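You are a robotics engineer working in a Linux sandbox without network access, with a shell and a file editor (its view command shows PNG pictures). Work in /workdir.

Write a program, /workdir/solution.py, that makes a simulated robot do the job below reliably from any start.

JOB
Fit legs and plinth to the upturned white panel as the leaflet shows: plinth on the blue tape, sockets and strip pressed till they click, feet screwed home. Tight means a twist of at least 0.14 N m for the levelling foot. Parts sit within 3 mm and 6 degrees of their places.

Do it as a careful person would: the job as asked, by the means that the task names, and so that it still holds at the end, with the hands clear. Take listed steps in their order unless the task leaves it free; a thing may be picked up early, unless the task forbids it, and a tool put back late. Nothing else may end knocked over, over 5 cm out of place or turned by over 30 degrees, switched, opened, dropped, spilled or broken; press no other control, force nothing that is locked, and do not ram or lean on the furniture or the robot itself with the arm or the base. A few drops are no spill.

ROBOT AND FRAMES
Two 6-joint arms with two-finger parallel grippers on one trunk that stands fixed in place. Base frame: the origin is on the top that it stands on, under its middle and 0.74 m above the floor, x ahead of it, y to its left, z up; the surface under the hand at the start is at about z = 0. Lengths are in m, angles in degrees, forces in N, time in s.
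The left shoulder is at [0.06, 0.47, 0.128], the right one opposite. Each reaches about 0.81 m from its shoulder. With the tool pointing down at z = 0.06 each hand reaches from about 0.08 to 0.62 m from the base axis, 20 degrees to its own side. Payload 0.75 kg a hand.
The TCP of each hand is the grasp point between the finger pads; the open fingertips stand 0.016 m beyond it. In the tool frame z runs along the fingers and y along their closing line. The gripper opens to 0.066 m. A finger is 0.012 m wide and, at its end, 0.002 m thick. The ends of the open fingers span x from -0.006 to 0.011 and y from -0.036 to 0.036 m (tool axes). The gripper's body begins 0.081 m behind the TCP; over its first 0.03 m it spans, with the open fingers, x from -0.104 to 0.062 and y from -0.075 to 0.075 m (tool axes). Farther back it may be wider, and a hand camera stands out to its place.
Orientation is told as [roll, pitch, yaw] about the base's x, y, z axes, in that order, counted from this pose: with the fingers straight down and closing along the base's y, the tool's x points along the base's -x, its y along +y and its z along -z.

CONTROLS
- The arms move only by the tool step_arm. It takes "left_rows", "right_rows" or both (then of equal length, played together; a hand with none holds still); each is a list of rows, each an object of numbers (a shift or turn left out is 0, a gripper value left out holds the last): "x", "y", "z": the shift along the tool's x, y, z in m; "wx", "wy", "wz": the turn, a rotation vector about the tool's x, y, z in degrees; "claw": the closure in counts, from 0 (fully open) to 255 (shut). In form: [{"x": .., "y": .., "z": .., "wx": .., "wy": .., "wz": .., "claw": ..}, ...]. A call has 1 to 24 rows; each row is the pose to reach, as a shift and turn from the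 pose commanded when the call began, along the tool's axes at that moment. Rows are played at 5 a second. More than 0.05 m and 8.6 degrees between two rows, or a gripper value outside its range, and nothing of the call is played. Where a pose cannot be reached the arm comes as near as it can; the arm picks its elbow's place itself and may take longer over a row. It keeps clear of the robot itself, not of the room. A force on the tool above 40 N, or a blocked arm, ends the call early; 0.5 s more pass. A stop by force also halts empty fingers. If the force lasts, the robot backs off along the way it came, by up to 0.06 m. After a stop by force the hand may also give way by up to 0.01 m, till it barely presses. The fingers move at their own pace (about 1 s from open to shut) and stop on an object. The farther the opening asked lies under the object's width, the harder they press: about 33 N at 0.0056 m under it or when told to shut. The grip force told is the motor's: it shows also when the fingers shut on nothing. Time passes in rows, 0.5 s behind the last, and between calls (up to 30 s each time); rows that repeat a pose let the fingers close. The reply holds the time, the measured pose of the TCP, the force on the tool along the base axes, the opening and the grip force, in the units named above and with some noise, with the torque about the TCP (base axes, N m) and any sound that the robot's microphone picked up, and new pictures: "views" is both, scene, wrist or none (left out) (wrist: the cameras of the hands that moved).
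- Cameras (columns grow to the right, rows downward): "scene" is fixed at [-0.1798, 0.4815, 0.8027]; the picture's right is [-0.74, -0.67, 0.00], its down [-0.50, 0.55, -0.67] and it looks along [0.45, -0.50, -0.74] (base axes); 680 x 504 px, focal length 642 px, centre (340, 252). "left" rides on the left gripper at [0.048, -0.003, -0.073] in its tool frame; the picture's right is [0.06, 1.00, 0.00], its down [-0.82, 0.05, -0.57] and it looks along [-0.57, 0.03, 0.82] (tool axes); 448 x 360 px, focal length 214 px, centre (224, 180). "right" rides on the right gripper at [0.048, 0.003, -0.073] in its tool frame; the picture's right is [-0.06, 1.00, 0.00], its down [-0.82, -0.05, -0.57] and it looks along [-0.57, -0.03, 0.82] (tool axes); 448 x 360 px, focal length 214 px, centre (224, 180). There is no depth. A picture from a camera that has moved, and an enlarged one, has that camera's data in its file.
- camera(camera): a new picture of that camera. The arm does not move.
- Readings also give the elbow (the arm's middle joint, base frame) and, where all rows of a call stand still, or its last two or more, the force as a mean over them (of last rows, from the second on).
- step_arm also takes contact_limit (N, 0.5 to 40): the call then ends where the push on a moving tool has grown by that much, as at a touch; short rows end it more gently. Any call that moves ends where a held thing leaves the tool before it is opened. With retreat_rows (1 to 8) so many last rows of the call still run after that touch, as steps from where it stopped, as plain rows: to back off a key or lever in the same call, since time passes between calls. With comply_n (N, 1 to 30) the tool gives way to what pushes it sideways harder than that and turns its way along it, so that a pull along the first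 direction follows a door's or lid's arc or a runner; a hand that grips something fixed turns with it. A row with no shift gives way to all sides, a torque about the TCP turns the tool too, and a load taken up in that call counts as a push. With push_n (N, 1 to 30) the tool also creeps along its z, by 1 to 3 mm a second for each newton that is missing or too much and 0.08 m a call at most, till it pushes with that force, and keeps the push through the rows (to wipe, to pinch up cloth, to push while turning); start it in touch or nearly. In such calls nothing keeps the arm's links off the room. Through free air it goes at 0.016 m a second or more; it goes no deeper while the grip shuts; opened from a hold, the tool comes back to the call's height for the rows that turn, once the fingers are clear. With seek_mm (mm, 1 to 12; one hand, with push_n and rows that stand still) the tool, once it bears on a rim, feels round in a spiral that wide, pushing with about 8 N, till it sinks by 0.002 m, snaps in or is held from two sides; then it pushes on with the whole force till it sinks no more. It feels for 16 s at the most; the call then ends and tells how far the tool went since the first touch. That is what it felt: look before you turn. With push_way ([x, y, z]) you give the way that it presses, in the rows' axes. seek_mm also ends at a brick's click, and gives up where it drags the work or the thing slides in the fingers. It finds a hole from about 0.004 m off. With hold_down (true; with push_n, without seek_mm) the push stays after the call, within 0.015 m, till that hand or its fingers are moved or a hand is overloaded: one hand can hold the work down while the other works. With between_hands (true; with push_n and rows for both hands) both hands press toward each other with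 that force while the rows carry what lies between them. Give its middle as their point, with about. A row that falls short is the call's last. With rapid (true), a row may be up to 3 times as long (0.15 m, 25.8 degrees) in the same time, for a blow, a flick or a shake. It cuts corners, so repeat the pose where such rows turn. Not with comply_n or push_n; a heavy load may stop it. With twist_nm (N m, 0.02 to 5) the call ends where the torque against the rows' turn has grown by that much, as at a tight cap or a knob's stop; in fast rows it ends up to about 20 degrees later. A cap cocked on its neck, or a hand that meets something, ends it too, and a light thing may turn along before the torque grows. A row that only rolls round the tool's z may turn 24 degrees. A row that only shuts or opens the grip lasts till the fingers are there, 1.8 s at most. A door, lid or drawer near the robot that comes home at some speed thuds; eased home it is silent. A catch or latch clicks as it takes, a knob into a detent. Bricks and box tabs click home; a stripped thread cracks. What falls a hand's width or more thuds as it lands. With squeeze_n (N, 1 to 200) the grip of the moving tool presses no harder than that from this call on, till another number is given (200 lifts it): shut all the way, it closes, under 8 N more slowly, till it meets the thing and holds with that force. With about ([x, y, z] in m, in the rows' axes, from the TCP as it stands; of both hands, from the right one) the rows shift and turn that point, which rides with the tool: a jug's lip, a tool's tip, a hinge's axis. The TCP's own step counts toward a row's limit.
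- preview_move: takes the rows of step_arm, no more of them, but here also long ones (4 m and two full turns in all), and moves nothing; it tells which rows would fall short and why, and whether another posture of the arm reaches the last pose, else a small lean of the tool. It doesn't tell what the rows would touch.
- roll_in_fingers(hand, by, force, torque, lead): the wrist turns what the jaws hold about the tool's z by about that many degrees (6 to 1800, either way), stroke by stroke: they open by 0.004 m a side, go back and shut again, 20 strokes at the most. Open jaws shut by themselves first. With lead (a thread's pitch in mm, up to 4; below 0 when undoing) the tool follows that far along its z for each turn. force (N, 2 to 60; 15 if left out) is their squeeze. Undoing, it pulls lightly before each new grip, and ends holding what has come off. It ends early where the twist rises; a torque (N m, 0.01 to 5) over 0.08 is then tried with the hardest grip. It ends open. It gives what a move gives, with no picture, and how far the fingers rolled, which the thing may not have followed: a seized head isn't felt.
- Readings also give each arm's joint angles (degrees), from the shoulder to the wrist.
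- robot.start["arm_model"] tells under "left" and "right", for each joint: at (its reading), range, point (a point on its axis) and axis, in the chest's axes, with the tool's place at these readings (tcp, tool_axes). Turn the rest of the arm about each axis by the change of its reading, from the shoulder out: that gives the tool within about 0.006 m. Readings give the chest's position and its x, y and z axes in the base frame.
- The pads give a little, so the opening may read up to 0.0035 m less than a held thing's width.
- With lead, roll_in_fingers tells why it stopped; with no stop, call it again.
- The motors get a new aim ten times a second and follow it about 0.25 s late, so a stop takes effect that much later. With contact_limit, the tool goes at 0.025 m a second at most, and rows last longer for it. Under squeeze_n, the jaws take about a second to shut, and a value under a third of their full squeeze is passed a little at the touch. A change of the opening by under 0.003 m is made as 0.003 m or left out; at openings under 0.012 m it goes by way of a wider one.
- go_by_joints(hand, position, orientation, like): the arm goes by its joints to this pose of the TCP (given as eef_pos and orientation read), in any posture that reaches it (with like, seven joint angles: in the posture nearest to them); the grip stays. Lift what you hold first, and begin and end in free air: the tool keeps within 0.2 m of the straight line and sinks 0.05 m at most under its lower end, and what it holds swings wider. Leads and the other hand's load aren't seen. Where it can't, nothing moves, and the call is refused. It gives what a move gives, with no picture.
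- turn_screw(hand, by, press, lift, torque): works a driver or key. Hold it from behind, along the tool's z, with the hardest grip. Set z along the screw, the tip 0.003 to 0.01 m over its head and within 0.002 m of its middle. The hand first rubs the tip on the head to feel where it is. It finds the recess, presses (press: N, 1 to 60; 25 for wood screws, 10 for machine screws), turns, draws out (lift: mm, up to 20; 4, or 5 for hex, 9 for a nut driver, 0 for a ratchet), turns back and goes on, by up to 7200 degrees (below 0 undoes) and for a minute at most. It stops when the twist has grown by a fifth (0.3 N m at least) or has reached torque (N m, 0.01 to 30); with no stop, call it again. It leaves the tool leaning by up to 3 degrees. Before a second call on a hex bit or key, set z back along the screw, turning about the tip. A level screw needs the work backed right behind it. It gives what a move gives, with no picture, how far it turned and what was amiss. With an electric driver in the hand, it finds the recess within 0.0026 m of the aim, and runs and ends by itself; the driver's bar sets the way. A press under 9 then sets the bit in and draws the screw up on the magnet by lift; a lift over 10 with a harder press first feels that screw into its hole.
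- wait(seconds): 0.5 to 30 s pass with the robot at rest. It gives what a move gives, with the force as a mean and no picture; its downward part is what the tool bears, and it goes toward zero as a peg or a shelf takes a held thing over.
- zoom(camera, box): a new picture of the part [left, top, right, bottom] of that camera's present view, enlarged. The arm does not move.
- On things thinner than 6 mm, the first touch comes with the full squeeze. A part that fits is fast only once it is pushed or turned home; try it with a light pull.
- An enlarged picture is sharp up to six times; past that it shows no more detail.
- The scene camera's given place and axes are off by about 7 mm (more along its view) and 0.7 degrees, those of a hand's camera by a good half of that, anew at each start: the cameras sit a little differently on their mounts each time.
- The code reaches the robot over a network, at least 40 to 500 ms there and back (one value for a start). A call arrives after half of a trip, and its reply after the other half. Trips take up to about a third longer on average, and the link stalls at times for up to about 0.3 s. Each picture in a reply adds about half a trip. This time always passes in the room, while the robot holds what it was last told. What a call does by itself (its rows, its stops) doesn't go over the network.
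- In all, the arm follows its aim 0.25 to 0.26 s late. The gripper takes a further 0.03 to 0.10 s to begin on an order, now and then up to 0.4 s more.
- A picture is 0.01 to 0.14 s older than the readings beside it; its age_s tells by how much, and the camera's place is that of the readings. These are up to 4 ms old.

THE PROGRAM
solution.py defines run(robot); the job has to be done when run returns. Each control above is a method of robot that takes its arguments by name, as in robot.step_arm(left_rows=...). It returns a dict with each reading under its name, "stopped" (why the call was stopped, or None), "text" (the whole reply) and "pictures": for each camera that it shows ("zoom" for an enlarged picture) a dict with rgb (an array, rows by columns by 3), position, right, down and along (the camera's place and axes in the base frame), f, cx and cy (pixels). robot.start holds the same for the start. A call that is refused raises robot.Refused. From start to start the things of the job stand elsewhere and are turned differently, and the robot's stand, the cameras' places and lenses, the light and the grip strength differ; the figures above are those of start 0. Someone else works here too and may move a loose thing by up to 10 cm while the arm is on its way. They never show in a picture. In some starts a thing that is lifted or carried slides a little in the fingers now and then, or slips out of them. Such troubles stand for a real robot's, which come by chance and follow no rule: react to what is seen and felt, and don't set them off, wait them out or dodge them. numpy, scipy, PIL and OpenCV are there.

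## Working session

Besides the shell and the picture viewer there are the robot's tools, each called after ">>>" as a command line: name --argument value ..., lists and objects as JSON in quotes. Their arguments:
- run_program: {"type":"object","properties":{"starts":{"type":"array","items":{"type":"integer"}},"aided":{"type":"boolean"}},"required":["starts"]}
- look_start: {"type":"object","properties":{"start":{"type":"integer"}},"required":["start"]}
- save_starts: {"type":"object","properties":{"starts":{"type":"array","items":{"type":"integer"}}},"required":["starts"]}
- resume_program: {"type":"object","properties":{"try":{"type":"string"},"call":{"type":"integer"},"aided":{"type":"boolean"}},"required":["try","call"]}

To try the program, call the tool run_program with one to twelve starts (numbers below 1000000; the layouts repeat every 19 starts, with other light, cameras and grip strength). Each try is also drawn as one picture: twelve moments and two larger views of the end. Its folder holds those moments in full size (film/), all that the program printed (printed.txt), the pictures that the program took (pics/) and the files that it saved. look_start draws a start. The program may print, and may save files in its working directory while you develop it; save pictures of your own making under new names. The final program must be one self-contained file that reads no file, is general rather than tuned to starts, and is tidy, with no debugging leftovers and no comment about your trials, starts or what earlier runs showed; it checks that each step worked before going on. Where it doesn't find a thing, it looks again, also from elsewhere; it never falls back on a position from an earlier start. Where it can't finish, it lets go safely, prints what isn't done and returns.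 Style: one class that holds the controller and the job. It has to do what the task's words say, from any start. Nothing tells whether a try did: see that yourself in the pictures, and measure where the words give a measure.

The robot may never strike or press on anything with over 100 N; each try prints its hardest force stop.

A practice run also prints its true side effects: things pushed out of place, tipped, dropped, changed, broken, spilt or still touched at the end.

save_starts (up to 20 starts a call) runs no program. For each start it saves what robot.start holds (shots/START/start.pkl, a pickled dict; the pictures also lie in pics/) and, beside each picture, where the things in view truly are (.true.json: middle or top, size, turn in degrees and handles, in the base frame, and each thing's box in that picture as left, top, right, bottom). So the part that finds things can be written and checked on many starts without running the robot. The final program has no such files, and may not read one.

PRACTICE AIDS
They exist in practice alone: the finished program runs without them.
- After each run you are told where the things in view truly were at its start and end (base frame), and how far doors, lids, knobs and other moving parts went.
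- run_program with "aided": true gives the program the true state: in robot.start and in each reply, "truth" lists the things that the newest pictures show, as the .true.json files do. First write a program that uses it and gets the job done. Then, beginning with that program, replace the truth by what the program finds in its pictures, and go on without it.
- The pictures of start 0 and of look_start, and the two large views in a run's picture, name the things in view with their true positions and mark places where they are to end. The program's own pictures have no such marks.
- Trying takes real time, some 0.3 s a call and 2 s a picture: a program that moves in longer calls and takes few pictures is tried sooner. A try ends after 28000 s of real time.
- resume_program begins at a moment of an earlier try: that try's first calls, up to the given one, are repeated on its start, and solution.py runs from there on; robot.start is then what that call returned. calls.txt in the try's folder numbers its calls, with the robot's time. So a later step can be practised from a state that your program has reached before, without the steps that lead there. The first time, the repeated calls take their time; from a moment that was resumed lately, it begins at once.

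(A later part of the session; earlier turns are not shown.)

View /workdir/tmp/a.png

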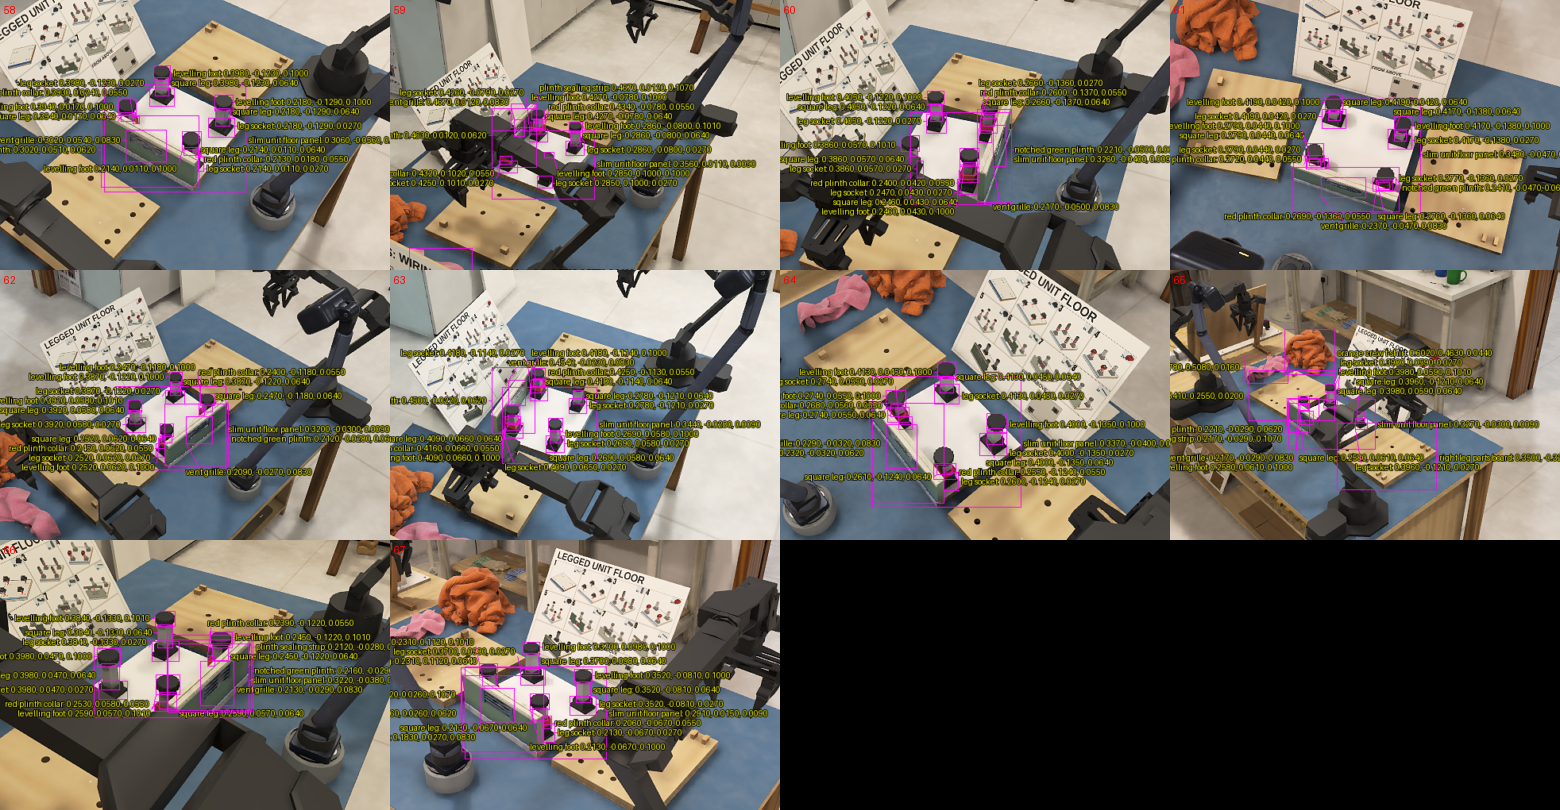

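>>> run_program --starts '[68,69,70,71,72,73,74,75,76,77]' --aided false

```text
start 68: the program ran to its end; ended at 1256 s after 682 calls; force stops 0; side effects: none; picture: runs/036_start68/film.png
truly, at the start (base frame, m): slim unit floor panel middle [0.279, -0.02, 0.009], turned 175.0 degrees; square leg middle [0.303, 0.171, 0.06], turned -92.0 degrees; square leg middle [0.323, -0.231, 0.06], turned -90.0 degrees; square leg middle [0.306, 0.255, 0.06], turned -92.0 degrees; square leg middle [0.323, -0.315, 0.06], turned -90.0 degrees; red plinth collar middle [0.467, -0.231, 0.031], turned -90.0 degrees; red plinth collar middle [0.467, -0.315, 0.031], turned -90.0 degrees; notched green plinth middle [0.358, -0.405, 0.066], turned 0.0 degrees; vent grille middle [0.449, 0.208, 0.045], turned -92.0 degrees; leg socket middle [0.233, 0.173, 0.031], turned -92.0 degrees; levelling foot middle [0.373, 0.168, 0.021], turned -92.0 degrees; leg socket middle [0.253, -0.231, 0.031], turned -90.0 degrees; levelling foot middle [0.393, -0.231, 0.021], turned -90.0 degrees; leg socket middle [0.236, 0.257, 0.031], turned -92.0 degrees; levelling foot middle [0.376, 0.252, 0.021], turned -92.0 degrees; leg socket middle [0.168, -0.322, 0.019], turned 115.0 degrees
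truly, at the end (base frame, m): slim unit floor panel middle [0.277, -0.021, 0.009], turned 175.0 degrees; square leg middle [0.373, 0.04, 0.064], turned -96.0 degrees; square leg middle [0.36, -0.099, 0.064], turned -7.0 degrees; square leg middle [0.194, 0.057, 0.064], turned 174.0 degrees; square leg middle [0.181, -0.083, 0.064], turned -6.0 degrees; notched green plinth middle [0.287, 0.084, 0.062], turned 175.0 degrees; vent grille middle [0.288, 0.088, 0.083], turned -5.0 degrees; leg socket middle [0.194, 0.057, 0.027], turned 175.0 degrees; levelling foot middle [0.373, 0.04, 0.1], turned -114.0 degrees; leg socket middle [0.181, -0.083, 0.027], turned -5.0 degrees; levelling foot middle [0.36, -0.099, 0.1], turned -64.0 degrees; levelling foot middle [0.194, 0.057, 0.1], turned -118.0 degrees; leg socket middle [0.36, -0.099, 0.027], turned 175.0 degrees; levelling foot middle [0.181, -0.083, 0.1], turned -72.0 degrees; plinth sealing strip middle [0.287, 0.088, 0.107], turned -5.0 degrees; pink polishing cloth middle [0.378, 0.507, 0.016], its own corners [[0.252, 0.471, 0.002], [0.348, 0.524, 0.001], [0.471, 0.617, 0.001], [0.434, 0.442, 0.001]], 24% lying open
The plinth stands 0.2 mm from its place.
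All parts are fitted.

start 69: the program ran to its end; ended at 1440 s after 741 calls; force stops 0; side effects: none; picture: runs/036_start69/film.png
truly, at the start (base frame, m): slim unit floor panel middle [0.277, -0.027, 0.009], turned -90.0 degrees; square leg middle [0.308, 0.165, 0.06], turned -87.0 degrees; square leg middle [0.315, -0.232, 0.06], turned -90.0 degrees; square leg middle [0.303, 0.248, 0.06], turned -87.0 degrees; square leg middle [0.315, -0.316, 0.06], turned -90.0 degrees; red plinth collar middle [0.458, -0.232, 0.031], turned -90.0 degrees; red plinth collar middle [0.458, -0.316, 0.031], turned -90.0 degrees; notched green plinth middle [0.35, -0.406, 0.066], turned 0.0 degrees; vent grille middle [0.45, 0.215, 0.045], turned -87.0 degrees; leg socket middle [0.238, 0.16, 0.031], turned -87.0 degrees; levelling foot middle [0.378, 0.169, 0.021], turned -87.0 degrees; leg socket middle [0.166, -0.219, 0.019], turned -146.0 degrees; levelling foot middle [0.385, -0.232, 0.021], turned -90.0 degrees; leg socket middle [0.233, 0.244, 0.031], turned -87.0 degrees; levelling foot middle [0.373, 0.253, 0.021], turned -87.0 degrees; leg socket middle [0.245, -0.316, 0.031], turned -90.0 degrees
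truly, at the end (base frame, m): slim unit floor panel middle [0.277, -0.028, 0.009], turned -91.0 degrees; square leg middle [0.347, 0.061, 0.064], turned -92.0 degrees; square leg middle [0.208, 0.062, 0.064], turned 179.0 degrees; notched green plinth middle [0.171, -0.027, 0.062], turned -90.0 degrees; vent grille middle [0.168, -0.028, 0.083], turned -90.0 degrees; levelling foot middle [0.347, 0.061, 0.1], turned -153.0 degrees; levelling foot middle [0.346, -0.119, 0.101], turned -58.0 degrees; leg socket middle [0.348, 0.061, 0.027], turned 89.0 degrees; levelling foot middle [0.208, 0.062, 0.1], turned -121.0 degrees; leg socket middle [0.346, -0.119, 0.027], turned 90.0 degrees; levelling foot middle [0.206, -0.118, 0.101], turned 39.0 degrees; plinth sealing strip middle [0.167, -0.027, 0.107], turned -90.0 degrees; pink polishing cloth middle [0.378, 0.507, 0.016], its own corners [[0.252, 0.471, 0.002], [0.348, 0.524, 0.001], [0.471, 0.617, 0.001], [0.434, 0.442, 0.001]], 24% lying open; right leg parts board middle [0.35, -0.32, 0.018], turned -90.0 degrees; left leg parts board middle [0.338, 0.254, 0.02], turned -87.0 degrees; orange crew t-shirt middle [0.602, 0.462, 0.044], its own corners (two of the hem, then the upper outer ends) [[0.508, 0.455, 0.004], [0.613, 0.481, 0.002], [0.521, 0.334, 0.012], [0.533, 0.522, 0.001]], the middle of its top edge [0.712, 0.431, 0.004], 12% lying open
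The plinth stands 1.8 mm from its place.
The plinth stands 1.2 mm from its place.
All parts are fitted.

start 70: the program ran to its end; ended at 1662 s after 806 calls; force stops 0; side effects: none; picture: runs/036_start70/film.png
truly, at the start (base frame, m): slim unit floor panel middle [0.323, -0.039, 0.009], turned -92.0 degrees; square leg middle [0.31, 0.181, 0.06], turned -88.0 degrees; square leg middle [0.315, -0.232, 0.06], turned -90.0 degrees; square leg middle [0.307, 0.265, 0.06], turned -88.0 degrees; square leg middle [0.315, -0.316, 0.06], turned -90.0 degrees; red plinth collar middle [0.458, -0.316, 0.031], turned -90.0 degrees; notched green plinth middle [0.35, -0.406, 0.066], turned 0.0 degrees; vent grille middle [0.454, 0.228, 0.045], turned -88.0 degrees; leg socket middle [0.24, 0.179, 0.031], turned -88.0 degrees; levelling foot middle [0.38, 0.184, 0.021], turned -88.0 degrees; leg socket middle [0.171, -0.249, 0.019], turned -135.0 degrees; levelling foot middle [0.385, -0.232, 0.021], turned -90.0 degrees; leg socket middle [0.237, 0.263, 0.031], turned -88.0 degrees; levelling foot middle [0.377, 0.268, 0.021], turned -88.0 degrees; leg socket middle [0.172, -0.336, 0.018], turned -76.0 degrees; levelling foot middle [0.385, -0.316, 0.021], turned -90.0 degrees
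truly, at the end (base frame, m): slim unit floor panel middle [0.318, -0.038, 0.009], turned -93.0 degrees; square leg middle [0.252, 0.055, 0.064], turned -93.0 degrees; square leg middle [0.384, -0.132, 0.064], turned -6.0 degrees; square leg middle [0.392, 0.048, 0.064], turned 177.0 degrees; square leg middle [0.244, -0.125, 0.064], turned -4.0 degrees; red plinth collar middle [0.245, 0.055, 0.055], turned -93.0 degrees; notched green plinth middle [0.211, -0.034, 0.062], turned -93.0 degrees; vent grille middle [0.208, -0.034, 0.083], turned -92.0 degrees; leg socket middle [0.253, 0.055, 0.027], turned -93.0 degrees; levelling foot middle [0.392, 0.048, 0.1], turned -130.0 degrees; levelling foot middle [0.384, -0.132, 0.1], turned -115.0 degrees; leg socket middle [0.392, 0.048, 0.027], turned -93.0 degrees; levelling foot middle [0.252, 0.055, 0.1], turned -109.0 degrees; leg socket middle [0.384, -0.132, 0.027], turned 86.0 degrees; levelling foot middle [0.244, -0.125, 0.1], turned 10.0 degrees; plinth sealing strip middle [0.208, -0.034, 0.107], turned -92.0 degrees
Setback: the socket is not where it was
The plinth stands 1.7 mm from its place.
The plinth stands 1.3 mm from its place.
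All parts are fitted.

start 71: the program ran to its end; ended at 2883 s after 1662 calls; force stops 0; side effects: none; picture: runs/036_start71/film.png
truly, at the start (base frame, m): slim unit floor panel middle [0.338, -0.026, 0.009], turned -91.0 degrees; square leg middle [0.309, 0.172, 0.06], turned -89.0 degrees; square leg middle [0.315, -0.232, 0.06], turned -90.0 degrees; square leg middle [0.308, 0.256, 0.06], turned -89.0 degrees; square leg middle [0.315, -0.316, 0.06], turned -90.0 degrees; red plinth collar middle [0.458, -0.232, 0.031], turned -90.0 degrees; red plinth collar middle [0.458, -0.316, 0.031], turned -90.0 degrees; notched green plinth middle [0.35, -0.406, 0.066], turned 0.0 degrees; vent grille middle [0.453, 0.215, 0.045], turned -89.0 degrees; leg socket middle [0.239, 0.171, 0.031], turned -89.0 degrees; levelling foot middle [0.379, 0.172, 0.021], turned -89.0 degrees; leg socket middle [0.245, -0.232, 0.031], turned -90.0 degrees; levelling foot middle [0.385, -0.232, 0.021], turned -90.0 degrees; leg socket middle [0.238, 0.255, 0.031], turned -89.0 degrees; levelling foot middle [0.378, 0.256, 0.021], turned -89.0 degrees; leg socket middle [0.168, -0.302, 0.019], turned -93.0 degrees
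truly, at the end (base frame, m): slim unit floor panel middle [0.332, -0.019, 0.009], turned -93.0 degrees; square leg middle [0.397, -0.113, 0.064], turned -93.0 degrees; notched green plinth middle [0.227, -0.013, 0.062], turned -93.0 degrees; vent grille middle [0.223, -0.013, 0.083], turned -93.0 degrees; levelling foot middle [0.407, 0.066, 0.101], turned -117.0 degrees; levelling foot middle [0.397, -0.113, 0.101], turned -61.0 degrees; leg socket middle [0.397, -0.113, 0.027], turned -93.0 degrees; levelling foot middle [0.257, -0.105, 0.1], turned -82.0 degrees; plinth sealing strip middle [0.223, -0.013, 0.107], turned -93.0 degrees; pink polishing cloth middle [0.378, 0.507, 0.016], its own corners [[0.252, 0.471, 0.002], [0.348, 0.524, 0.001], [0.471, 0.617, 0.001], [0.434, 0.442, 0.001]], 24% lying open; right leg parts board middle [0.35, -0.32, 0.018], turned -90.0 degrees; left leg parts board middle [0.343, 0.26, 0.02], turned -89.0 degrees; orange crew t-shirt middle [0.602, 0.462, 0.044], its own corners (two of the hem, then the upper outer ends) [[0.508, 0.455, 0.004], [0.613, 0.481, 0.002], [0.521, 0.334, 0.012], [0.533, 0.522, 0.001]], the middle of its top edge [0.712, 0.431, 0.004], 12% lying open
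Setback: the foot is not where it was
Setback: a foot does not get tight
Setback: a foot does not get tight
Setback: a foot does not get tight
The plinth stands 0.8 mm from its place.
All parts are fitted.

start 72: the program ran to its end; ended at 1657 s after 780 calls; force stops 0; side effects: none; picture: runs/036_start72/film.png
truly, at the start (base frame, m): slim unit floor panel middle [0.352, -0.019, 0.009], turned 177.0 degrees; square leg middle [0.315, 0.172, 0.06], turned -90.0 degrees; square leg middle [0.315, -0.232, 0.06], turned -90.0 degrees; square leg middle [0.315, 0.256, 0.06], turned -90.0 degrees; square leg middle [0.315, -0.316, 0.06], turned -90.0 degrees; red plinth collar middle [0.458, -0.232, 0.031], turned -90.0 degrees; red plinth collar middle [0.458, -0.316, 0.031], turned -90.0 degrees; notched green plinth middle [0.35, -0.406, 0.066], turned 0.0 degrees; vent grille middle [0.46, 0.214, 0.045], turned -90.0 degrees; levelling foot middle [0.385, 0.172, 0.021], turned -90.0 degrees; leg socket middle [0.165, -0.324, 0.019], turned 111.0 degrees; levelling foot middle [0.385, -0.232, 0.021], turned -90.0 degrees; leg socket middle [0.245, 0.256, 0.031], turned -90.0 degrees; levelling foot middle [0.385, 0.256, 0.021], turned -90.0 degrees; leg socket middle [0.245, -0.316, 0.031], turned -90.0 degrees; levelling foot middle [0.385, -0.316, 0.021], turned -90.0 degrees
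truly, at the end (base frame, m): slim unit floor panel middle [0.351, -0.021, 0.009], turned 176.0 degrees; square leg middle [0.265, 0.055, 0.064], turned -94.0 degrees; square leg middle [0.257, -0.085, 0.064], turned -5.0 degrees; square leg middle [0.445, 0.044, 0.064], turned -94.0 degrees; square leg middle [0.436, -0.096, 0.064], turned -5.0 degrees; red plinth collar middle [0.266, 0.061, 0.055], turned 175.0 degrees; red plinth collar middle [0.446, 0.05, 0.055], turned 175.0 degrees; notched green plinth middle [0.358, 0.085, 0.062], turned 177.0 degrees; vent grille middle [0.357, 0.089, 0.083], turned -4.0 degrees; leg socket middle [0.265, 0.055, 0.027], turned 176.0 degrees; levelling foot middle [0.265, 0.055, 0.1], turned -120.0 degrees; leg socket middle [0.257, -0.085, 0.027], turned -4.0 degrees; levelling foot middle [0.436, -0.096, 0.1], turned -79.0 degrees; levelling foot middle [0.445, 0.044, 0.101], turned -95.0 degrees; leg socket middle [0.436, -0.096, 0.027], turned 176.0 degrees; levelling foot middle [0.257, -0.085, 0.1], turned -101.0 degrees
Setback: the socket is not where it was
The plinth stands 0.3 mm from its place.
All parts are fitted.

start 73: the program ran to its end; ended at 1280 s after 676 calls; force stops 0; side effects: none; picture: runs/036_start73/film.png
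truly, at the start (base frame, m): slim unit floor panel middle [0.33, -0.03, 0.009], turned -90.0 degrees; square leg middle [0.325, 0.155, 0.06], turned -90.0 degrees; square leg middle [0.313, -0.237, 0.06], turned -93.0 degrees; square leg middle [0.325, 0.239, 0.06], turned -90.0 degrees; square leg middle [0.309, -0.32, 0.06], turned -93.0 degrees; red plinth collar middle [0.457, -0.243, 0.031], turned -93.0 degrees; red plinth collar middle [0.453, -0.327, 0.031], turned -93.0 degrees; notched green plinth middle [0.34, -0.412, 0.066], turned -3.0 degrees; vent grille middle [0.47, 0.197, 0.045], turned -90.0 degrees; leg socket middle [0.255, 0.155, 0.031], turned -90.0 degrees; levelling foot middle [0.395, 0.155, 0.021], turned -90.0 degrees; leg socket middle [0.243, -0.233, 0.031], turned -93.0 degrees; levelling foot middle [0.383, -0.24, 0.021], turned -93.0 degrees; leg socket middle [0.255, 0.239, 0.031], turned -90.0 degrees; levelling foot middle [0.395, 0.239, 0.021], turned -90.0 degrees; leg socket middle [0.17, -0.263, 0.018], turned 95.0 degrees
truly, at the end (base frame, m): slim unit floor panel middle [0.329, -0.031, 0.009], turned -90.0 degrees; square leg middle [0.259, 0.059, 0.064], turned -91.0 degrees; square leg middle [0.259, -0.121, 0.064], turned -90.0 degrees; square leg middle [0.398, 0.059, 0.064], turned 179.0 degrees; square leg middle [0.399, -0.121, 0.064], turned 0.0 degrees; red plinth collar middle [0.252, -0.121, 0.055], turned -90.0 degrees; notched green plinth middle [0.223, -0.031, 0.062], turned -90.0 degrees; vent grille middle [0.219, -0.032, 0.083], turned -90.0 degrees; levelling foot middle [0.259, 0.059, 0.1], turned -88.0 degrees; levelling foot middle [0.399, -0.121, 0.1], turned -84.0 degrees; leg socket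 middle [0.398, 0.059, 0.027], turned -90.0 degrees; levelling foot middle [0.398, 0.059, 0.1], turned -98.0 degrees; leg socket middle [0.399, -0.121, 0.027], turned 91.0 degrees; levelling foot middle [0.259, -0.121, 0.1], turned -83.0 degrees; plinth sealing strip middle [0.219, -0.031, 0.107], turned -90.0 degrees; pink polishing cloth middle [0.378, 0.508, 0.016], its own corners [[0.252, 0.471, 0.002], [0.348, 0.525, 0.001], [0.47, 0.617, 0.001], [0.434, 0.442, 0.001]], 24% lying open
The plinth stands 1.1 mm from its place.
All parts are fitted.

start 74: the program ran to its end; ended at 1573 s after 842 calls; force stops 1, the hardest at 45 N; side effects: none; picture: runs/036_start74/film.png
truly, at the start (base frame, m): slim unit floor panel middle [0.348, -0.088, 0.009], turned -92.0 degrees; square leg middle [0.318, 0.125, 0.06], turned -90.0 degrees; square leg middle [0.315, -0.282, 0.06], turned -90.0 degrees; square leg middle [0.318, 0.209, 0.06], turned -90.0 degrees; square leg middle [0.315, -0.366, 0.06], turned -90.0 degrees; red plinth collar middle [0.458, -0.282, 0.031], turned -90.0 degrees; red plinth collar middle [0.458, -0.366, 0.031], turned -90.0 degrees; notched green plinth middle [0.35, -0.456, 0.066], turned 0.0 degrees; vent grille middle [0.463, 0.167, 0.045], turned -90.0 degrees; leg socket middle [0.248, 0.125, 0.031], turned -90.0 degrees; levelling foot middle [0.388, 0.125, 0.021], turned -90.0 degrees; leg socket middle [0.245, -0.282, 0.031], turned -90.0 degrees; levelling foot middle [0.385, -0.282, 0.021], turned -90.0 degrees; levelling foot middle [0.388, 0.209, 0.021], turned -90.0 degrees; leg socket middle [0.177, -0.375, 0.019], turned -115.0 degrees; levelling foot middle [0.385, -0.366, 0.021],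 turned -90.0 degrees
truly, at the end (base frame, m): slim unit floor panel middle [0.346, -0.084, 0.009], turned -91.0 degrees; square leg middle [0.277, 0.007, 0.064], turned -91.0 degrees; square leg middle [0.275, -0.173, 0.064], turned -1.0 degrees; square leg middle [0.417, 0.005, 0.064], turned -1.0 degrees; square leg middle [0.414, -0.175, 0.064], turned -93.0 degrees; red plinth collar middle [0.268, -0.173, 0.055], turned -91.0 degrees; red plinth collar middle [0.271, 0.007, 0.055], turned -91.0 degrees; notched green plinth middle [0.239, -0.083, 0.062], turned -91.0 degrees; vent grille middle [0.236, -0.084, 0.083], turned 89.0 degrees; leg socket middle [0.277, 0.007, 0.027], turned -91.0 degrees; levelling foot middle [0.277, 0.007, 0.1], turned -144.0 degrees; leg socket middle [0.274, -0.173, 0.027], turned -91.0 degrees; levelling foot middle [0.414, -0.175, 0.101], turned -71.0 degrees; leg socket middle [0.417, 0.005, 0.027], turned -91.0 degrees; levelling foot middle [0.417, 0.005, 0.1], turned -100.0 degrees; leg socket middle [0.414, -0.175, 0.027], turned -92.0 degrees
Setback: the socket does not go home
The plinth stands 2.0 mm from its place.
The plinth stands 0.4 mm from its place.
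All parts are fitted.

start 75: the program ran to its end; ended at 1624 s after 853 calls; force stops 0; side effects: none; picture: runs/036_start75/film.png
truly, at the start (base frame, m): slim unit floor panel middle [0.348, -0.021, 0.009], turned -90.0 degrees; square leg middle [0.315, 0.172, 0.06], turned -90.0 degrees; square leg middle [0.315, -0.232, 0.06], turned -90.0 degrees; square leg middle [0.315, 0.256, 0.06], turned -90.0 degrees; square leg middle [0.315, -0.316, 0.06], turned -90.0 degrees; red plinth collar middle [0.458, -0.232, 0.031], turned -90.0 degrees; red plinth collar middle [0.458, -0.316, 0.031], turned -90.0 degrees; notched green plinth middle [0.35, -0.406, 0.066], turned 0.0 degrees; vent grille middle [0.46, 0.214, 0.045], turned -90.0 degrees; levelling foot middle [0.385, 0.172, 0.021], turned -90.0 degrees; leg socket middle [0.173, -0.269, 0.018], turned 124.0 degrees; levelling foot middle [0.385, -0.232, 0.021], turned -90.0 degrees; leg socket middle [0.245, 0.256, 0.031], turned -90.0 degrees; levelling foot middle [0.385, 0.256, 0.021], turned -90.0 degrees; leg socket middle [0.167, -0.327, 0.019], turned -137.0 degrees; levelling foot middle [0.385, -0.316, 0.021], turned -90.0 degrees
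truly, at the end (base frame, m): slim unit floor panel middle [0.347, -0.02, 0.009], turned -90.0 degrees; square leg middle [0.277, 0.07, 0.064], turned -90.0 degrees; square leg middle [0.276, -0.11, 0.064], turned -91.0 degrees; square leg middle [0.417, 0.07, 0.064], turned 179.0 degrees; square leg middle [0.416, -0.11, 0.064], turned -3.0 degrees; red plinth collar middle [0.27, -0.11, 0.055], turned -91.0 degrees; red plinth collar middle [0.27, 0.07, 0.055], turned -91.0 degrees; notched green plinth middle [0.241, -0.019, 0.062], turned -90.0 degrees; vent grille middle [0.237, -0.018, 0.083], turned -90.0 degrees; leg socket middle [0.277, 0.07, 0.027], turned -89.0 degrees; levelling foot middle [0.417, 0.07, 0.1], turned -98.0 degrees; leg socket middle [0.276, -0.11, 0.027], turned 91.0 degrees; levelling foot middle [0.416, -0.11, 0.1], turned -92.0 degrees; leg socket middle [0.417, 0.07, 0.027], turned -90.0 degrees; levelling foot middle [0.277, 0.07, 0.1], turned -135.0 degrees; leg socket middle [0.416, -0.11, 0.027], turned 89.0 degrees
Setback: the leg does not go home
The plinth stands 2.4 mm from its place.
The plinth stands 0.9 mm from its place.
All parts are fitted.

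start 76: the program ran to its end; ended at 1554 s after 731 calls; force stops 0; side effects: none; picture: runs/036_start76/film.png
truly, at the start (base frame, m): slim unit floor panel middle [0.298, 0.008, 0.009], turned -90.0 degrees; square leg middle [0.264, 0.209, 0.06], turned -89.0 degrees; square leg middle [0.262, -0.185, 0.06], turned -89.0 degrees; square leg middle [0.263, -0.269, 0.06], turned -89.0 degrees; red plinth collar middle [0.405, -0.183, 0.031], turned -89.0 degrees; red plinth collar middle [0.406, -0.267, 0.031], turned -89.0 degrees; notched green plinth middle [0.299, -0.359, 0.066], turned 1.0 degrees; vent grille middle [0.408, 0.255, 0.045], turned -89.0 degrees; leg socket middle [0.194, 0.207, 0.031], turned -89.0 degrees; levelling foot middle [0.334, 0.211, 0.021], turned -89.0 degrees; leg socket middle [0.192, -0.186, 0.031], turned -89.0 degrees; levelling foot middle [0.332, -0.184, 0.021], turned -89.0 degrees; leg socket middle [0.192, 0.291, 0.031], turned -89.0 degrees; levelling foot middle [0.332, 0.295, 0.021], turned -89.0 degrees; leg socket middle [0.119, -0.212, 0.018], turned -61.0 degrees; levelling foot middle [0.333, -0.268, 0.021], turned -89.0 degrees
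truly, at the end (base frame, m): slim unit floor panel middle [0.294, 0.009, 0.009], turned -90.0 degrees; square leg middle [0.224, 0.099, 0.064], turned -90.0 degrees; square leg middle [0.363, -0.081, 0.064], turned -92.0 degrees; red plinth collar middle [0.217, 0.099, 0.055], turned -89.0 degrees; notched green plinth middle [0.188, 0.009, 0.062], turned -89.0 degrees; vent grille middle [0.184, 0.009, 0.083], turned -89.0 degrees; leg socket middle [0.224, 0.099, 0.027], turned -90.0 degrees; levelling foot middle [0.364, 0.099, 0.101], turned -86.0 degrees; levelling foot middle [0.363, -0.081, 0.1], turned -67.0 degrees; levelling foot middle [0.224, 0.099, 0.1], turned -126.0 degrees; leg socket middle [0.363, -0.081, 0.027], turned 89.0 degrees; levelling foot middle [0.224, -0.081, 0.1], turned -62.0 degrees; plinth sealing strip middle [0.184, 0.009, 0.107], turned -89.0 degrees; pink polishing cloth middle [0.328, 0.557, 0.016], its own corners [[0.202, 0.521, 0.002], [0.298, 0.574, 0.001], [0.421, 0.667, 0.001], [0.385, 0.492, 0.001]], 24% lying open; left leg parts board middle [0.297, 0.298, 0.02], turned -89.0 degrees; right leg parts board middle [0.298, -0.273, 0.018], turned -89.0 degrees
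Setback: the collar is not where it was
The plinth stands 0.3 mm from its place.
All parts are fitted.

start 77: the program ran to its end; ended at 1504 s after 796 calls; force stops 0; side effects: none; picture: runs/036_start77/film.png
truly, at the start (base frame, m): slim unit floor panel middle [0.309, -0.052, 0.009], turned -177.0 degrees; square leg middle [0.303, 0.183, 0.06], turned -91.0 degrees; square leg middle [0.302, -0.243, 0.06], turned -92.0 degrees; square leg middle [0.304, 0.267, 0.06], turned -91.0 degrees; square leg middle [0.298, -0.327, 0.06], turned -92.0 degrees; red plinth collar middle [0.445, -0.249, 0.031], turned -92.0 degrees; red plinth collar middle [0.441, -0.333, 0.031], turned -92.0 degrees; notched green plinth middle [0.329, -0.418, 0.066], turned -2.0 degrees; vent grille middle [0.449, 0.223, 0.045], turned -91.0 degrees; leg socket middle [0.192, 0.126, 0.018], turned 155.0 degrees; levelling foot middle [0.375, 0.129, 0.014], turned 160.0 degrees; leg socket middle [0.167, -0.244, 0.018], turned -110.0 degrees; levelling foot middle [0.371, -0.246, 0.021], turned -92.0 degrees; leg socket middle [0.234, 0.268, 0.031], turned -91.0 degrees; levelling foot middle [0.374, 0.266, 0.021], turned -91.0 degrees; leg socket middle [0.228, -0.324, 0.031], turned -92.0 degrees
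truly, at the end (base frame, m): slim unit floor panel middle [0.306, -0.06, 0.009], turned -179.0 degrees; square leg middle [0.215, 0.008, 0.064], turned -89.0 degrees; square leg middle [0.218, -0.132, 0.064], turned 0.0 degrees; square leg middle [0.395, 0.011, 0.064], turned -179.0 degrees; square leg middle [0.398, -0.129, 0.064], turned -88.0 degrees; red plinth collar middle [0.215, 0.015, 0.055], turned -179.0 degrees; notched green plinth middle [0.305, 0.046, 0.062], turned -179.0 degrees; vent grille middle [0.305, 0.05, 0.083], turned 1.0 degrees; levelling foot middle [0.395, 0.011, 0.1], turned -152.0 degrees; leg socket middle [0.398, -0.129, 0.027], turned -178.0 degrees; levelling foot middle [0.398, -0.129, 0.1], turned -72.0 degrees; leg socket middle [0.215, 0.008, 0.027], turned -179.0 degrees; levelling foot middle [0.215, 0.008, 0.1], turned -127.0 degrees; leg socket middle [0.218, -0.132, 0.027], turned -179.0 degrees; levelling foot middle [0.218, -0.132, 0.101], turned -87.0 degrees; plinth sealing strip middle [0.305, 0.05, 0.107], turned 1.0 degrees
Setback: the leg does not go home
The plinth stands 2.1 mm from its place.
The plinth stands 0.4 mm from its place.
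All parts are fitted.
```

```bash
cd /workdir && cmp solution.py tmp/final_v1.py && echo same; ls runs/036_start71 runs/036_start71/film | head -60; cat runs/036_start71/printed.txt; grep -n "does not get tight" -B75 -A25 solution.py | sed -n 1,200p
```

```text
same
runs/036_start71:
calls.txt
film
film.png
pics
printed.txt
solution.py

runs/036_start71/film:
00_0s.png
01_54s.png
02_172s.png
03_276s.png
04_426s.png
05_651s.png
06_990s.png
07_1240s.png
08_1524s.png
09_1892s.png
10_2595s.png
11_2883s.png
Setback: the foot is not where it was
Setback: a foot does not get tight
Setback: a foot does not get tight
Setback: a foot does not get tight
The plinth stands 0.8 mm from its place.
All parts are fitted.
1559-        self.glide(arm, at(0, -3, move.slot.rise / MM), pace=8 * MM)
1560-        raise RuntimeError("the plinth does not go on the collars")
1561-
1562-    def bear_down(self, arm, q, force):
1563-        """Aims at joint angles, with the deflections added that make the fingers push straight down."""
1564-        J = jacobian(arm, q + arm.offset)
1565-        rise = J[2] + np.cross(J[3:].T, tool_at(arm, q)[:3, :3] @ PINCH)[:, 2]
1566-        return self.play(arm, np.linspace(arm.aim, q - friction(arm, q)[0] - force * rise / STIFFNESS, 4)[1:])
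1567-
1568-    def click(self, arm):
1569-        """Presses ever harder till a click is heard; returns whether one was."""
1570-        q = arm.q
1571-        for force in range(12, 38, 5):
1572-            stop = self.bear_down(arm, q, force)
1573-            if self.clicked or stop:
1574-                break
1575-        self.bear_down(arm, arm.q, 0)
1576-        return self.clicked
1577-
1578-    def turning_move(self, foot):
1579-        """The most upright grasp on a foot, at the start of the longest stroke that the wrist is free to roll."""
1580-        head, heights = foot.T[:3, 3] + 10 * MM * UP, self.maps(foot)[2]
1581-        upper = (HAND + HAND_SLIDE * FULL_OPENING)[HAND[:, 2] < -20 * MM]
1582-        arms = sorted(self.arms.values(), key=lambda arm: np.linalg.norm(head - arm.shoulder))
1583-        for lean, arm, span in product(range(0, 19, 3), arms, (144, 72, 40)):
1584-            heading = np.arctan2(*(head - arm.shoulder)[1::-1]) / DEG
1585-            tool = backed(tool_pose(head, heading, lean), 9 * MM)
1586-            for middle in sorted(range(-120, 121, 10), key=abs) if lean * span < 700 else ():
1587-                tools = tool @ pose(R=rot(2, (middle + np.linspace(-span, span, 15) / 2) * DEG))
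1588-                q = joints_for(arm, np.array([tools, backed(tools, 40 * MM)]))
1589-                if (strain(arm, q) < 1.5).all() and headroom(heights, apply(tools, upper)).min() > 0:
1590-                    return Record(arm=arm, part=foot, grasp=inv(foot.T) @ tools[0], width=FOOT.widths[0],
1591-                                  stroke=span * DEG)
1592-        raise RuntimeError("there is no room to turn a foot")
1593-
1594-    def roll(self, arm, angle, pace, opening, **options):
1595-        """Sets the fingers, and then turns the last joint alone to an angle, by pace degrees a row."""
1596-        angles = np.linspace(arm.aim[5], angle, int(abs(angle - arm.aim[5]) / (pace * DEG)) + 2)
1597-        self.play(arm, [np.r_[arm.aim[:5], a] for a in np.r_[angles[0], angles]], opening, **options)
1598-
1599-    def tighten(self, arm, end):
1600-        """Bears on a foot, so that the panel stays, and turns it on in small steps.
1601-
1602-        The twist shows in how far the wrist lags. Returns whether the foot got tight before the stroke's end.
1603-        """
1604-        self.open_to(arm, 0, squeeze_n=200)
1605-        self.bear_down(arm, arm.q, 15)
1606-        twists, tight = np.zeros(1), False
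1607-        while arm.q[5] < end and arm.width > FOOT.widths[0] - 4 * MM and not tight:
1608-            self.play(arm, [np.r_[arm.aim[:5], arm.q[5] + 1.6 * TWIST / STIFFNESS[5]]] * 2)
1609-            twists = np.r_[twists, (arm.aim - arm.q)[5] * STIFFNESS[5]]
1610-            tight = twists[-2:].mean() > TWIST or (twists > 0.75 * TWIST).sum() > 10
1611-        self.bear_down(arm, arm.q, 0)
1612-        return tight
1613-
1614-    def screw(self, foot, slot):
1615-        """Runs a foot down in a grip so light that it would slip at the seat, and then tightens it."""
1616-        move = self.turning_move(foot)
1617-        self.reach_for(move)
1618-        arm, tight = move.arm, False
1619-        start, running = arm.aim[5], FREE_TURNS * 2 * np.pi
1620-        foot.T = lifted(foot.T, (self.panel @ slot.place - foot.T)[2, 3])
1621-        for _ in range(int((FREE_TURNS + 1.2) * 2 * np.pi / move.stroke) + 1):
1622-            turn = min(running, move.stroke)
1623-            self.roll(arm, start + turn, 15, 0, squeeze_n=8)
1624-            if abs(arm.width - move.width) > 4 * MM:
1625-                break
1626-            running -= turn
1627-            tight = running == 0 and self.tighten(arm, start + move.stroke)
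1628-            if tight:
1629-                break
1630-            self.roll(arm, start, 22, move.width + PLAY)
1631-            self.align(arm, lifted(foot.T, PITCH * running / (2 * np.pi)) @ move.grasp, 9 * MM * UP, 1.8)
1632-        self.release(arm, move.width)
1633-        if not tight:
1634:            raise RuntimeError("a foot does not get tight")
1635-        self.inspect(arm, foot, slot)
1636-
1637-    def seated(self, part, slot, height):
1638-        """Whether a part is in a slot, the right way round, and within height of its end."""
1639-        offsets = inv(self.panel @ slot.place) @ part.T @ part.kind.symmetries
1640-        return (np.linalg.norm(offsets[0, :3, 3] / [5 * MM, 5 * MM, height]) < 1
1641-                and offsets[0, 2, 2] > np.cos(5 * DEG) and offsets[:, 0, 0].max() > np.cos(12 * DEG))
1642-
1643-    def inspect(self, arm, part, slot):
1644-        """Looks whether a part that was let go sits in its slot."""
1645-        part.slot, view = slot, self.look(arm)
1646-        self.check_panel(view, spread((2, 2, 0.5), (0.1, 0.1, 0.7)), (4, 2.5, 1.5, 1))
1647-        found = best_fit([view], part.kind, part.T, 4 * slot.slack, (3, 2, 1.2, 0.8), self.neighbours(part), 4)
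1648-        part.T = found.T
1649-        if not slot.clicks and found.seen > 20 and (found.support < 0.35 or not self.seated(part, slot, 2.8 * MM)):
1650-            part.slot = None
1651-            raise RuntimeError("the %s does not sit in its place" % part.kind.name)
1652-
1653-    def install(self, move):
1654-        """Fits the held part to its slot and lets go; a foot is only stood in its leg."""
1655-        arm, part, slot = move.arm, move.part, move.slot
1656-        target = self.approach(move, arm.grasp)
1657-        self.clicked = False
1658-        target = self.hang(move, target) if part.kind is PLINTH else self.enter(move, target)
1659-        if part.kind is FOOT:
```

View /workdir/runs/036_start71/film.png

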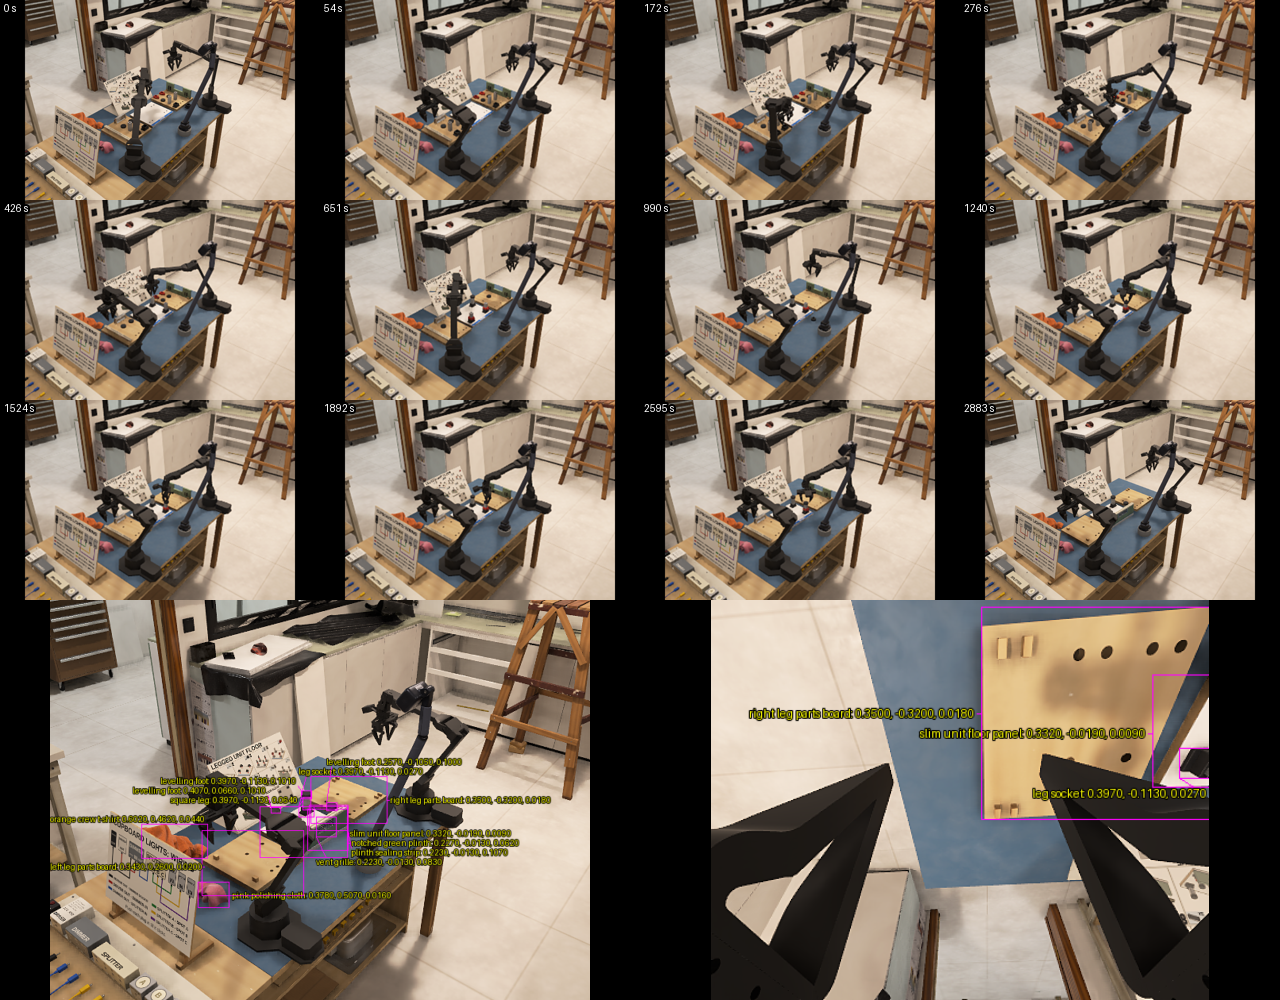

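```bash
cd /workdir && head -c 1500 runs/036_start71/calls.txt; echo; wc runs/036_start71/calls.txt; ls runs/036_start71/pics | wc -l; ls runs/036_start71/pics | tail -5; grep -n "FREE_TURNS\|^TWIST\|^PITCH\|^PLAY\|^STIFFNESS" solution.py; sed -n 1653,1790p solution.py
```

```text
1 0.8 s go_by_joints
2 1.7 s go_by_joints
3 4.2 s go_by_joints
4 5.8 s go_by_joints
5 7.8 s go_by_joints
6 8.9 s wait
7 9.1 s camera
8 10.6 s go_by_joints
9 11.8 s wait
10 12.0 s camera
11 14.4 s go_by_joints
12 15.7 s wait
13 15.9 s camera
14 17.4 s go_by_joints
15 18.6 s wait
16 18.7 s camera
17 20.2 s go_by_joints
18 21.4 s wait
19 21.6 s camera
20 23.7 s go_by_joints
21 24.9 s wait
22 25.1 s camera
23 26.9 s go_by_joints
24 28.0 s wait
25 28.2 s camera
26 29.8 s go_by_joints
27 31.0 s wait
28 31.2 s camera
29 33.1 s go_by_joints
30 34.3 s wait
31 34.5 s camera
32 39.0 s go_by_joints
33 40.1 s wait
34 40.3 s camera
35 41.8 s go_by_joints
36 43.0 s wait
37 43.1 s camera
38 47.4 s go_by_joints
39 48.6 s wait
40 48.8 s camera
41 50.2 s go_by_joints
42 51.4 s wait
43 51.5 s camera
44 53.9 s go_by_joints
45 55.9 s go_by_joints
46 57.0 s wait
47 57.2 s camera
48 58.8 s go_by_joints
49 60.0 s wait
50 60.2 s camera
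51 62.5 s go_by_joints
52 63.7 s wait
53 63.9 s camera
54 65.4 s go_by_joints
55 66.7 s wait
56 66.9 s camera
57 68.3 s go_by_joints
58 69.5 s wait
59 69.7 s camera
60 71.9 s go_by_joints
61 73.1 s wait
62 73.3 s camera
63 75.1 s go_by_joints
64 76.3 s wait
65 76.5 s camera
66 78.1 s go_by_joints
67 79.2 s wait
68 79.4 s camera
69 81.3 s go_by_joints
70 82.5 s wait
71 82.7 s camera
72 87.2 s go_by_joints
73 88.3 s wait
74 88.5 s camera
75 90.0 s go_by_joints
76 91.2 s wait
77 91.4 s camera
78 95.7 s go_by_joints
79 96.9 s wait
80 97.0 s camera
81 98.4 s go_by_joints
82 
 1662  6648 36161 runs/036_start71/calls.txt
412
597_right.png
599_right.json
599_right.png
610_right.json
610_right.png
320:THREAD, PITCH, FREE_TURNS, TWIST = 9 * MM, 3 * MM, 2.96, 0.3
687:STIFFNESS = np.array([43, 250, 227, 10, 37, 13])
774:PLAY, LIFT = 12 * MM, 30 * MM
1619:        start, running = arm.aim[5], FREE_TURNS * 2 * np.pi
1621:        for _ in range(int((FREE_TURNS + 1.2) * 2 * np.pi / move.stroke) + 1):
    def install(self, move):
        """Fits the held part to its slot and lets go; a foot is only stood in its leg."""
        arm, part, slot = move.arm, move.part, move.slot
        target = self.approach(move, arm.grasp)
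        self.clicked = False
        target = self.hang(move, target) if part.kind is PLINTH else self.enter(move, target)
        if part.kind is FOOT:
            self.sink(arm, self.height(arm, target) - THREAD)
            part.T = lifted(target, THREAD)
            self.release(arm, arm.grip)
            return
        self.glide(arm, lifted(target, -2 * MM) @ arm.grasp, pace=5 * MM)
        if self.height(arm, target) > 9 * MM:
            self.glide(arm, lifted(target, slot.rise) @ arm.grasp, pace=6 * MM)
            raise RuntimeError("the %s sticks on its way in" % part.kind.name)
        home = self.click(arm) if slot.clicks else self.height(arm, target) < 2.5 * MM
        part.T = target @ inv(move.turn) if home else self.held(arm)
        self.release(arm, arm.grip)
        if not home:
            raise RuntimeError("the %s does not go home" % part.kind.name)
        self.inspect(arm, part, slot)

    # ------------------------------------------------------------ the job

    def vacant(self, slots):
        return [slot for slot in slots if not self.filling(slot)]

    def advance(self, slots):
        """Makes one move toward filling the slots; the plinth is sighted before what goes on it can hide it."""
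        for part in self.parts:
            slot = part.kind is slots[0].kind and not part.slot and self.near_slot(part, slots, THREAD + 4 * MM)
            if slot and part.kind is FOOT:
                self.screw(part, slot)
                return
            if slot and not slot.clicks and part.merit > 0.75 and self.seated(part, slot, 1.5 * MM):
                part.slot = slot
                return
        move = self.next_move(slots)
        if move is None:
            raise RuntimeError("no %s can be reached" % slots[0].kind.name)
        if move.slot and move.slot.host is PLINTHS[0]:
            self.approach(move, move.grasp)
        self.pick(move)
        if move.slot:
            self.install(move)
        else:
            self.set_down(move.arm, move.target)

    def free_hands(self):
        """Puts back whatever a hand still holds."""
        for arm in self.arms.values():
            self.jump(arm, arm.q)
            if arm.load:
                self.set_down(arm, arm.origin)

    def fill_one(self, slots):
        """Fills one of the slots, taking stock anew after each setback; returns whether it did."""
        self.setbacks = 0
        for _ in range(PATIENCE):
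            try:
                if self.unsure:
                    self.free_hands()
                    self.take_stock(slots)
                    if len(self.parts) < sum(kind.count for kind in KINDS):
                        self.take_stock(slots)
                    self.unsure = False
                self.advance(slots)
            except self.troubles as setback:
                print("Setback:", setback)
                self.unsure, self.setbacks = True, self.setbacks + 1
            if len(self.vacant(slots)) < len(slots):
                return True
        return False

    def plinth_offset(self):
        """How far the plinth stands from its place, within its play on the collars, seen from all sides."""
        views, slot = self.survey(), PLINTHS[0]
        self.track_panel(views)
        plinth, place = self.filling(slot), self.panel @ slot.place
        found = best_fit(views, PLINTH, place, 4 * slot.slack, (3, 2, 1.2, 0.8), self.neighbours(plinth), 4)
        if found.support < 0.45:
            raise RuntimeError("the plinth cannot be made out")
        for slot in PLINTHS + GRILLES + STRIPS:
            self.filling(slot).T = found.T @ inv(place) @ self.panel @ slot.place
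        return (found.T - place)[:3, 3] * [1, 1, 0]

    def shift_plinth(self, shift):
        """Slides the plinth over the panel, holding it by the strip."""
        move = min(self.moves_for(self.filling(STRIPS[0]), STRIPS, False), key=lambda move: move.cost)
        self.reach_for(move)
        arm, hold = move.arm, move.part.T @ move.grasp
        try:
            self.open_to(arm, 0, squeeze_n=200)
            hold = hold @ pose(diff(hold, self.tool(arm))[:3] * [1, 0, 1])
            foot_line = (inv(hold) @ self.filling(PLINTHS[0]).T)[:3, 3]
            self.align(arm, pose(shift) @ hold, foot_line, 0.4)
        finally:
            self.release(arm, move.width)

    def centre_plinth(self):
        """Brings the plinth, with grille and strip, to the middle of its play."""
        for _ in range(4):
            try:
                offset = self.plinth_offset()
                print("The plinth stands %.1f mm from its place." % (np.linalg.norm(offset) / MM))
                if np.linalg.norm(offset) < 1.3 * MM:
                    return
                self.shift_plinth(-offset)
            except self.troubles as setback:
                print("Setback:", setback)

    def finish(self):
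        """Lets go, takes the hands clear, and tells what is not done."""
        for _ in range(3):
            try:
                self.free_hands()
                for arm in self.arms.values():
                    self.park(arm)
                break
            except self.troubles as setback:
                print("Setback:", setback)
        missing = ["%d x %s" % (len(self.vacant(step)), step[0].kind.name) for step in STEPS if self.vacant(step)]
        print("Not fitted: " + ", ".join(missing) if missing else "All parts are fitted.")

    def work(self):
        """Takes the leaflet's steps in their order, as far as they can be done."""
        for step in STEPS:
            while self.vacant(step) and self.fill_one(self.vacant(step)):
                pass
            if self.vacant(step):
                break
        else:
            self.centre_plinth()
        self.finish()


def run(robot):
    Assembler(robot).work()
```

```bash
cd /workdir && python3 - <<'E'
import re
L=[l.split() for l in open('runs/036_start71/calls.txt')]
code={'go_by_joints':'g','wait':'w','camera':'C','step_arm':'s','zoom':'Z'}
out='';last=0
for n,t,_,name,*r in L:
    if float(t)<850: continue
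    if int(n)%60==0: out+='\n%5s %7s '%(n,t)
    out+=code.get(name,'?')
print(out)
E
ls runs/036_start71/pics | sort -n | awk 'NR%2==0' | tr '\n' ' ' | fold -w 200 | tail -12
```

```text
sssssssssssssssCssCsssssCsCsssss
  480   903.9 sCsssssssCggssCsCsCsCsCsCssCsssCsCssCsCsCsCsCsCssCsssCsCssCs
  540  1066.0 ssssCsCssssssssssCssssssssssssssssssssssssssssssssssssssssss
  600  1179.5 ssssssssssssssssssssssssssssssssssssssssssssssssssssssssssss
  660  1248.5 ssssssssssssssssssssssssssssssssssssssssssssssssssssssssssss
  720  1314.3 ssssssssssssssssssssssssssssssssssssssssssssssssssssssssssss
  780  1383.7 ssssssssssssssssssssssssssssssssssssssssssssssssssssssssssss
  840  1452.5 ssssssssssssssssssssssssssssssssssssssssssssssssssssssssssss
  900  1517.5 sssssssssssssssssssssssssssssssssssssggssCsCsCsCsCsCssCsssCs
  960  1614.4 CssCsCsCsCsCsCssCssssCsCssCsssssssssssssssssssssssssssssssss
 1020  1780.8 ssssssssssssssssssssssssssssssssssssssssssssssssssssssssssss
 1080  1849.4 ssssssssssssssssssssssssssssssssssssssssssssssssssssssssssss
 1140  1915.0 ssssssssssssssssssssssssssssssssssssssssssssssssssssssssssss
 1200  1983.7 ssssssssssssssssssssssssssssssssssssssssssssssssssssssssssss
 1260  2053.0 ssssssssssssssssssssssssssssssssssssssssssssssssssssssssssss
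 1320  2118.8 sssssssssssssssssssssssssssssssssggssCsCsCsCsCsCssCsssCsCssC
 1380  2219.8 sCsCsCsCsCssCsssCsCssCssssssssssssggssCsCsCsCsCsCssCssCsCssC
 1440  2385.3 sCsCsCsCsCssCsssCsCssCsssssCsssssssssCssssssssCsCsssssssssCs
 1500  2552.1 ssssssssssssssssssssssssssssssssssssssssCsCsssssssCsssssssss
 1560  2671.2 sCsssCsCsssssCsssssCsCsssssssCsssCsCssCsssssCssssssssssCssCs
 1620  2784.6 CsCsCsCsCssCsssCsCssCsCsCsCsCsCssCsssCsCsgg
ght.png 200_left.png 207_left.png 209_left.png 216_left.png 219_right.png 226_right.png 228_right.png 239_right.png 243_left.png 250_left.png 252_left.png 259_left.png 262_right.png 269_right.png 271_
right.png 280_right.png 283_right.png 289_right.png 292_right.png 300_right.png 304_right.png 310_right.png 312_right.png 323_right.png 325_right.png 332_right.png 334_right.png 342_right.png 386_righ
t.png 389_left.png 396_left.png 399_left.png 408_left.png 452_left.png 454_left.png 461_left.png 463_left.png 470_left.png 512_left.png 515_right.png 521_right.png 524_right.png 531_right.png 539_righ
t.png 544_left.png 546_left.png 548_left.png 551_left.png 553_left.png 555_left.png 558_left.png 562_left.png 564_left.png 567_right.png 569_right.png 571_right.png 574_right.png 576_right.png 578_rig
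ht.png 581_right.png 585_right.png 587_right.png 591_right.png 597_right.png 599_right.png 610_right.png 1001_left.png 1003_left.png 1005_left.png 1007_left.png 1009_left.png 1011_left.png 1014_left.p
ng 1019_left.png 1021_left.png 1024_right.png 1026_right.png 1028_right.png 1030_right.png 1032_right.png 1034_right.png 1037_right.png 1042_right.png 1044_right.png 1048_right.png 1423_left.png 1425_
left.png 1427_left.png 1429_left.png 1431_left.png 1433_left.png 1436_left.png 1440_left.png 1443_left.png 1446_right.png 1448_right.png 1450_right.png 1452_right.png 1454_right.png 1456_right.png 145
9_right.png 1463_right.png 1465_right.png 1468_right.png 1486_left.png 1488_left.png 1490_left.png 1492_left.png 1494_left.png 1496_left.png 1499_left.png 1502_left.png 1504_left.png 1507_right.png 15
09_right.png 1511_right.png 1513_right.png 1515_right.png 1517_right.png 1520_right.png 1524_right.png 1526_right.png 1530_right.png 1536_right.png 1546_left.png 1555_left.png 1557_left.png 1567_right
.png 1610_right.png 1612_right.png 1620_right.png 1631_right.png 1635_left.png 1637_left.png 1643_left.png 1649_left.png 1651_left.png 1659_left.png 1664_left.png 1666_left.png 1669_left.png 1675_left
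.png 1686_left.png 1689_left.png 1691_left.png 1693_left.png 1695_left.png 1697_left.png 1699_left.png 1702_left.png 1706_left.png 1708_left.png 1711_right.png 1713_right.png 1715_right.png 1717_right
.png 1719_right.png 1721_right.png 1724_right.png 1728_right.png 1730_right.png 
```

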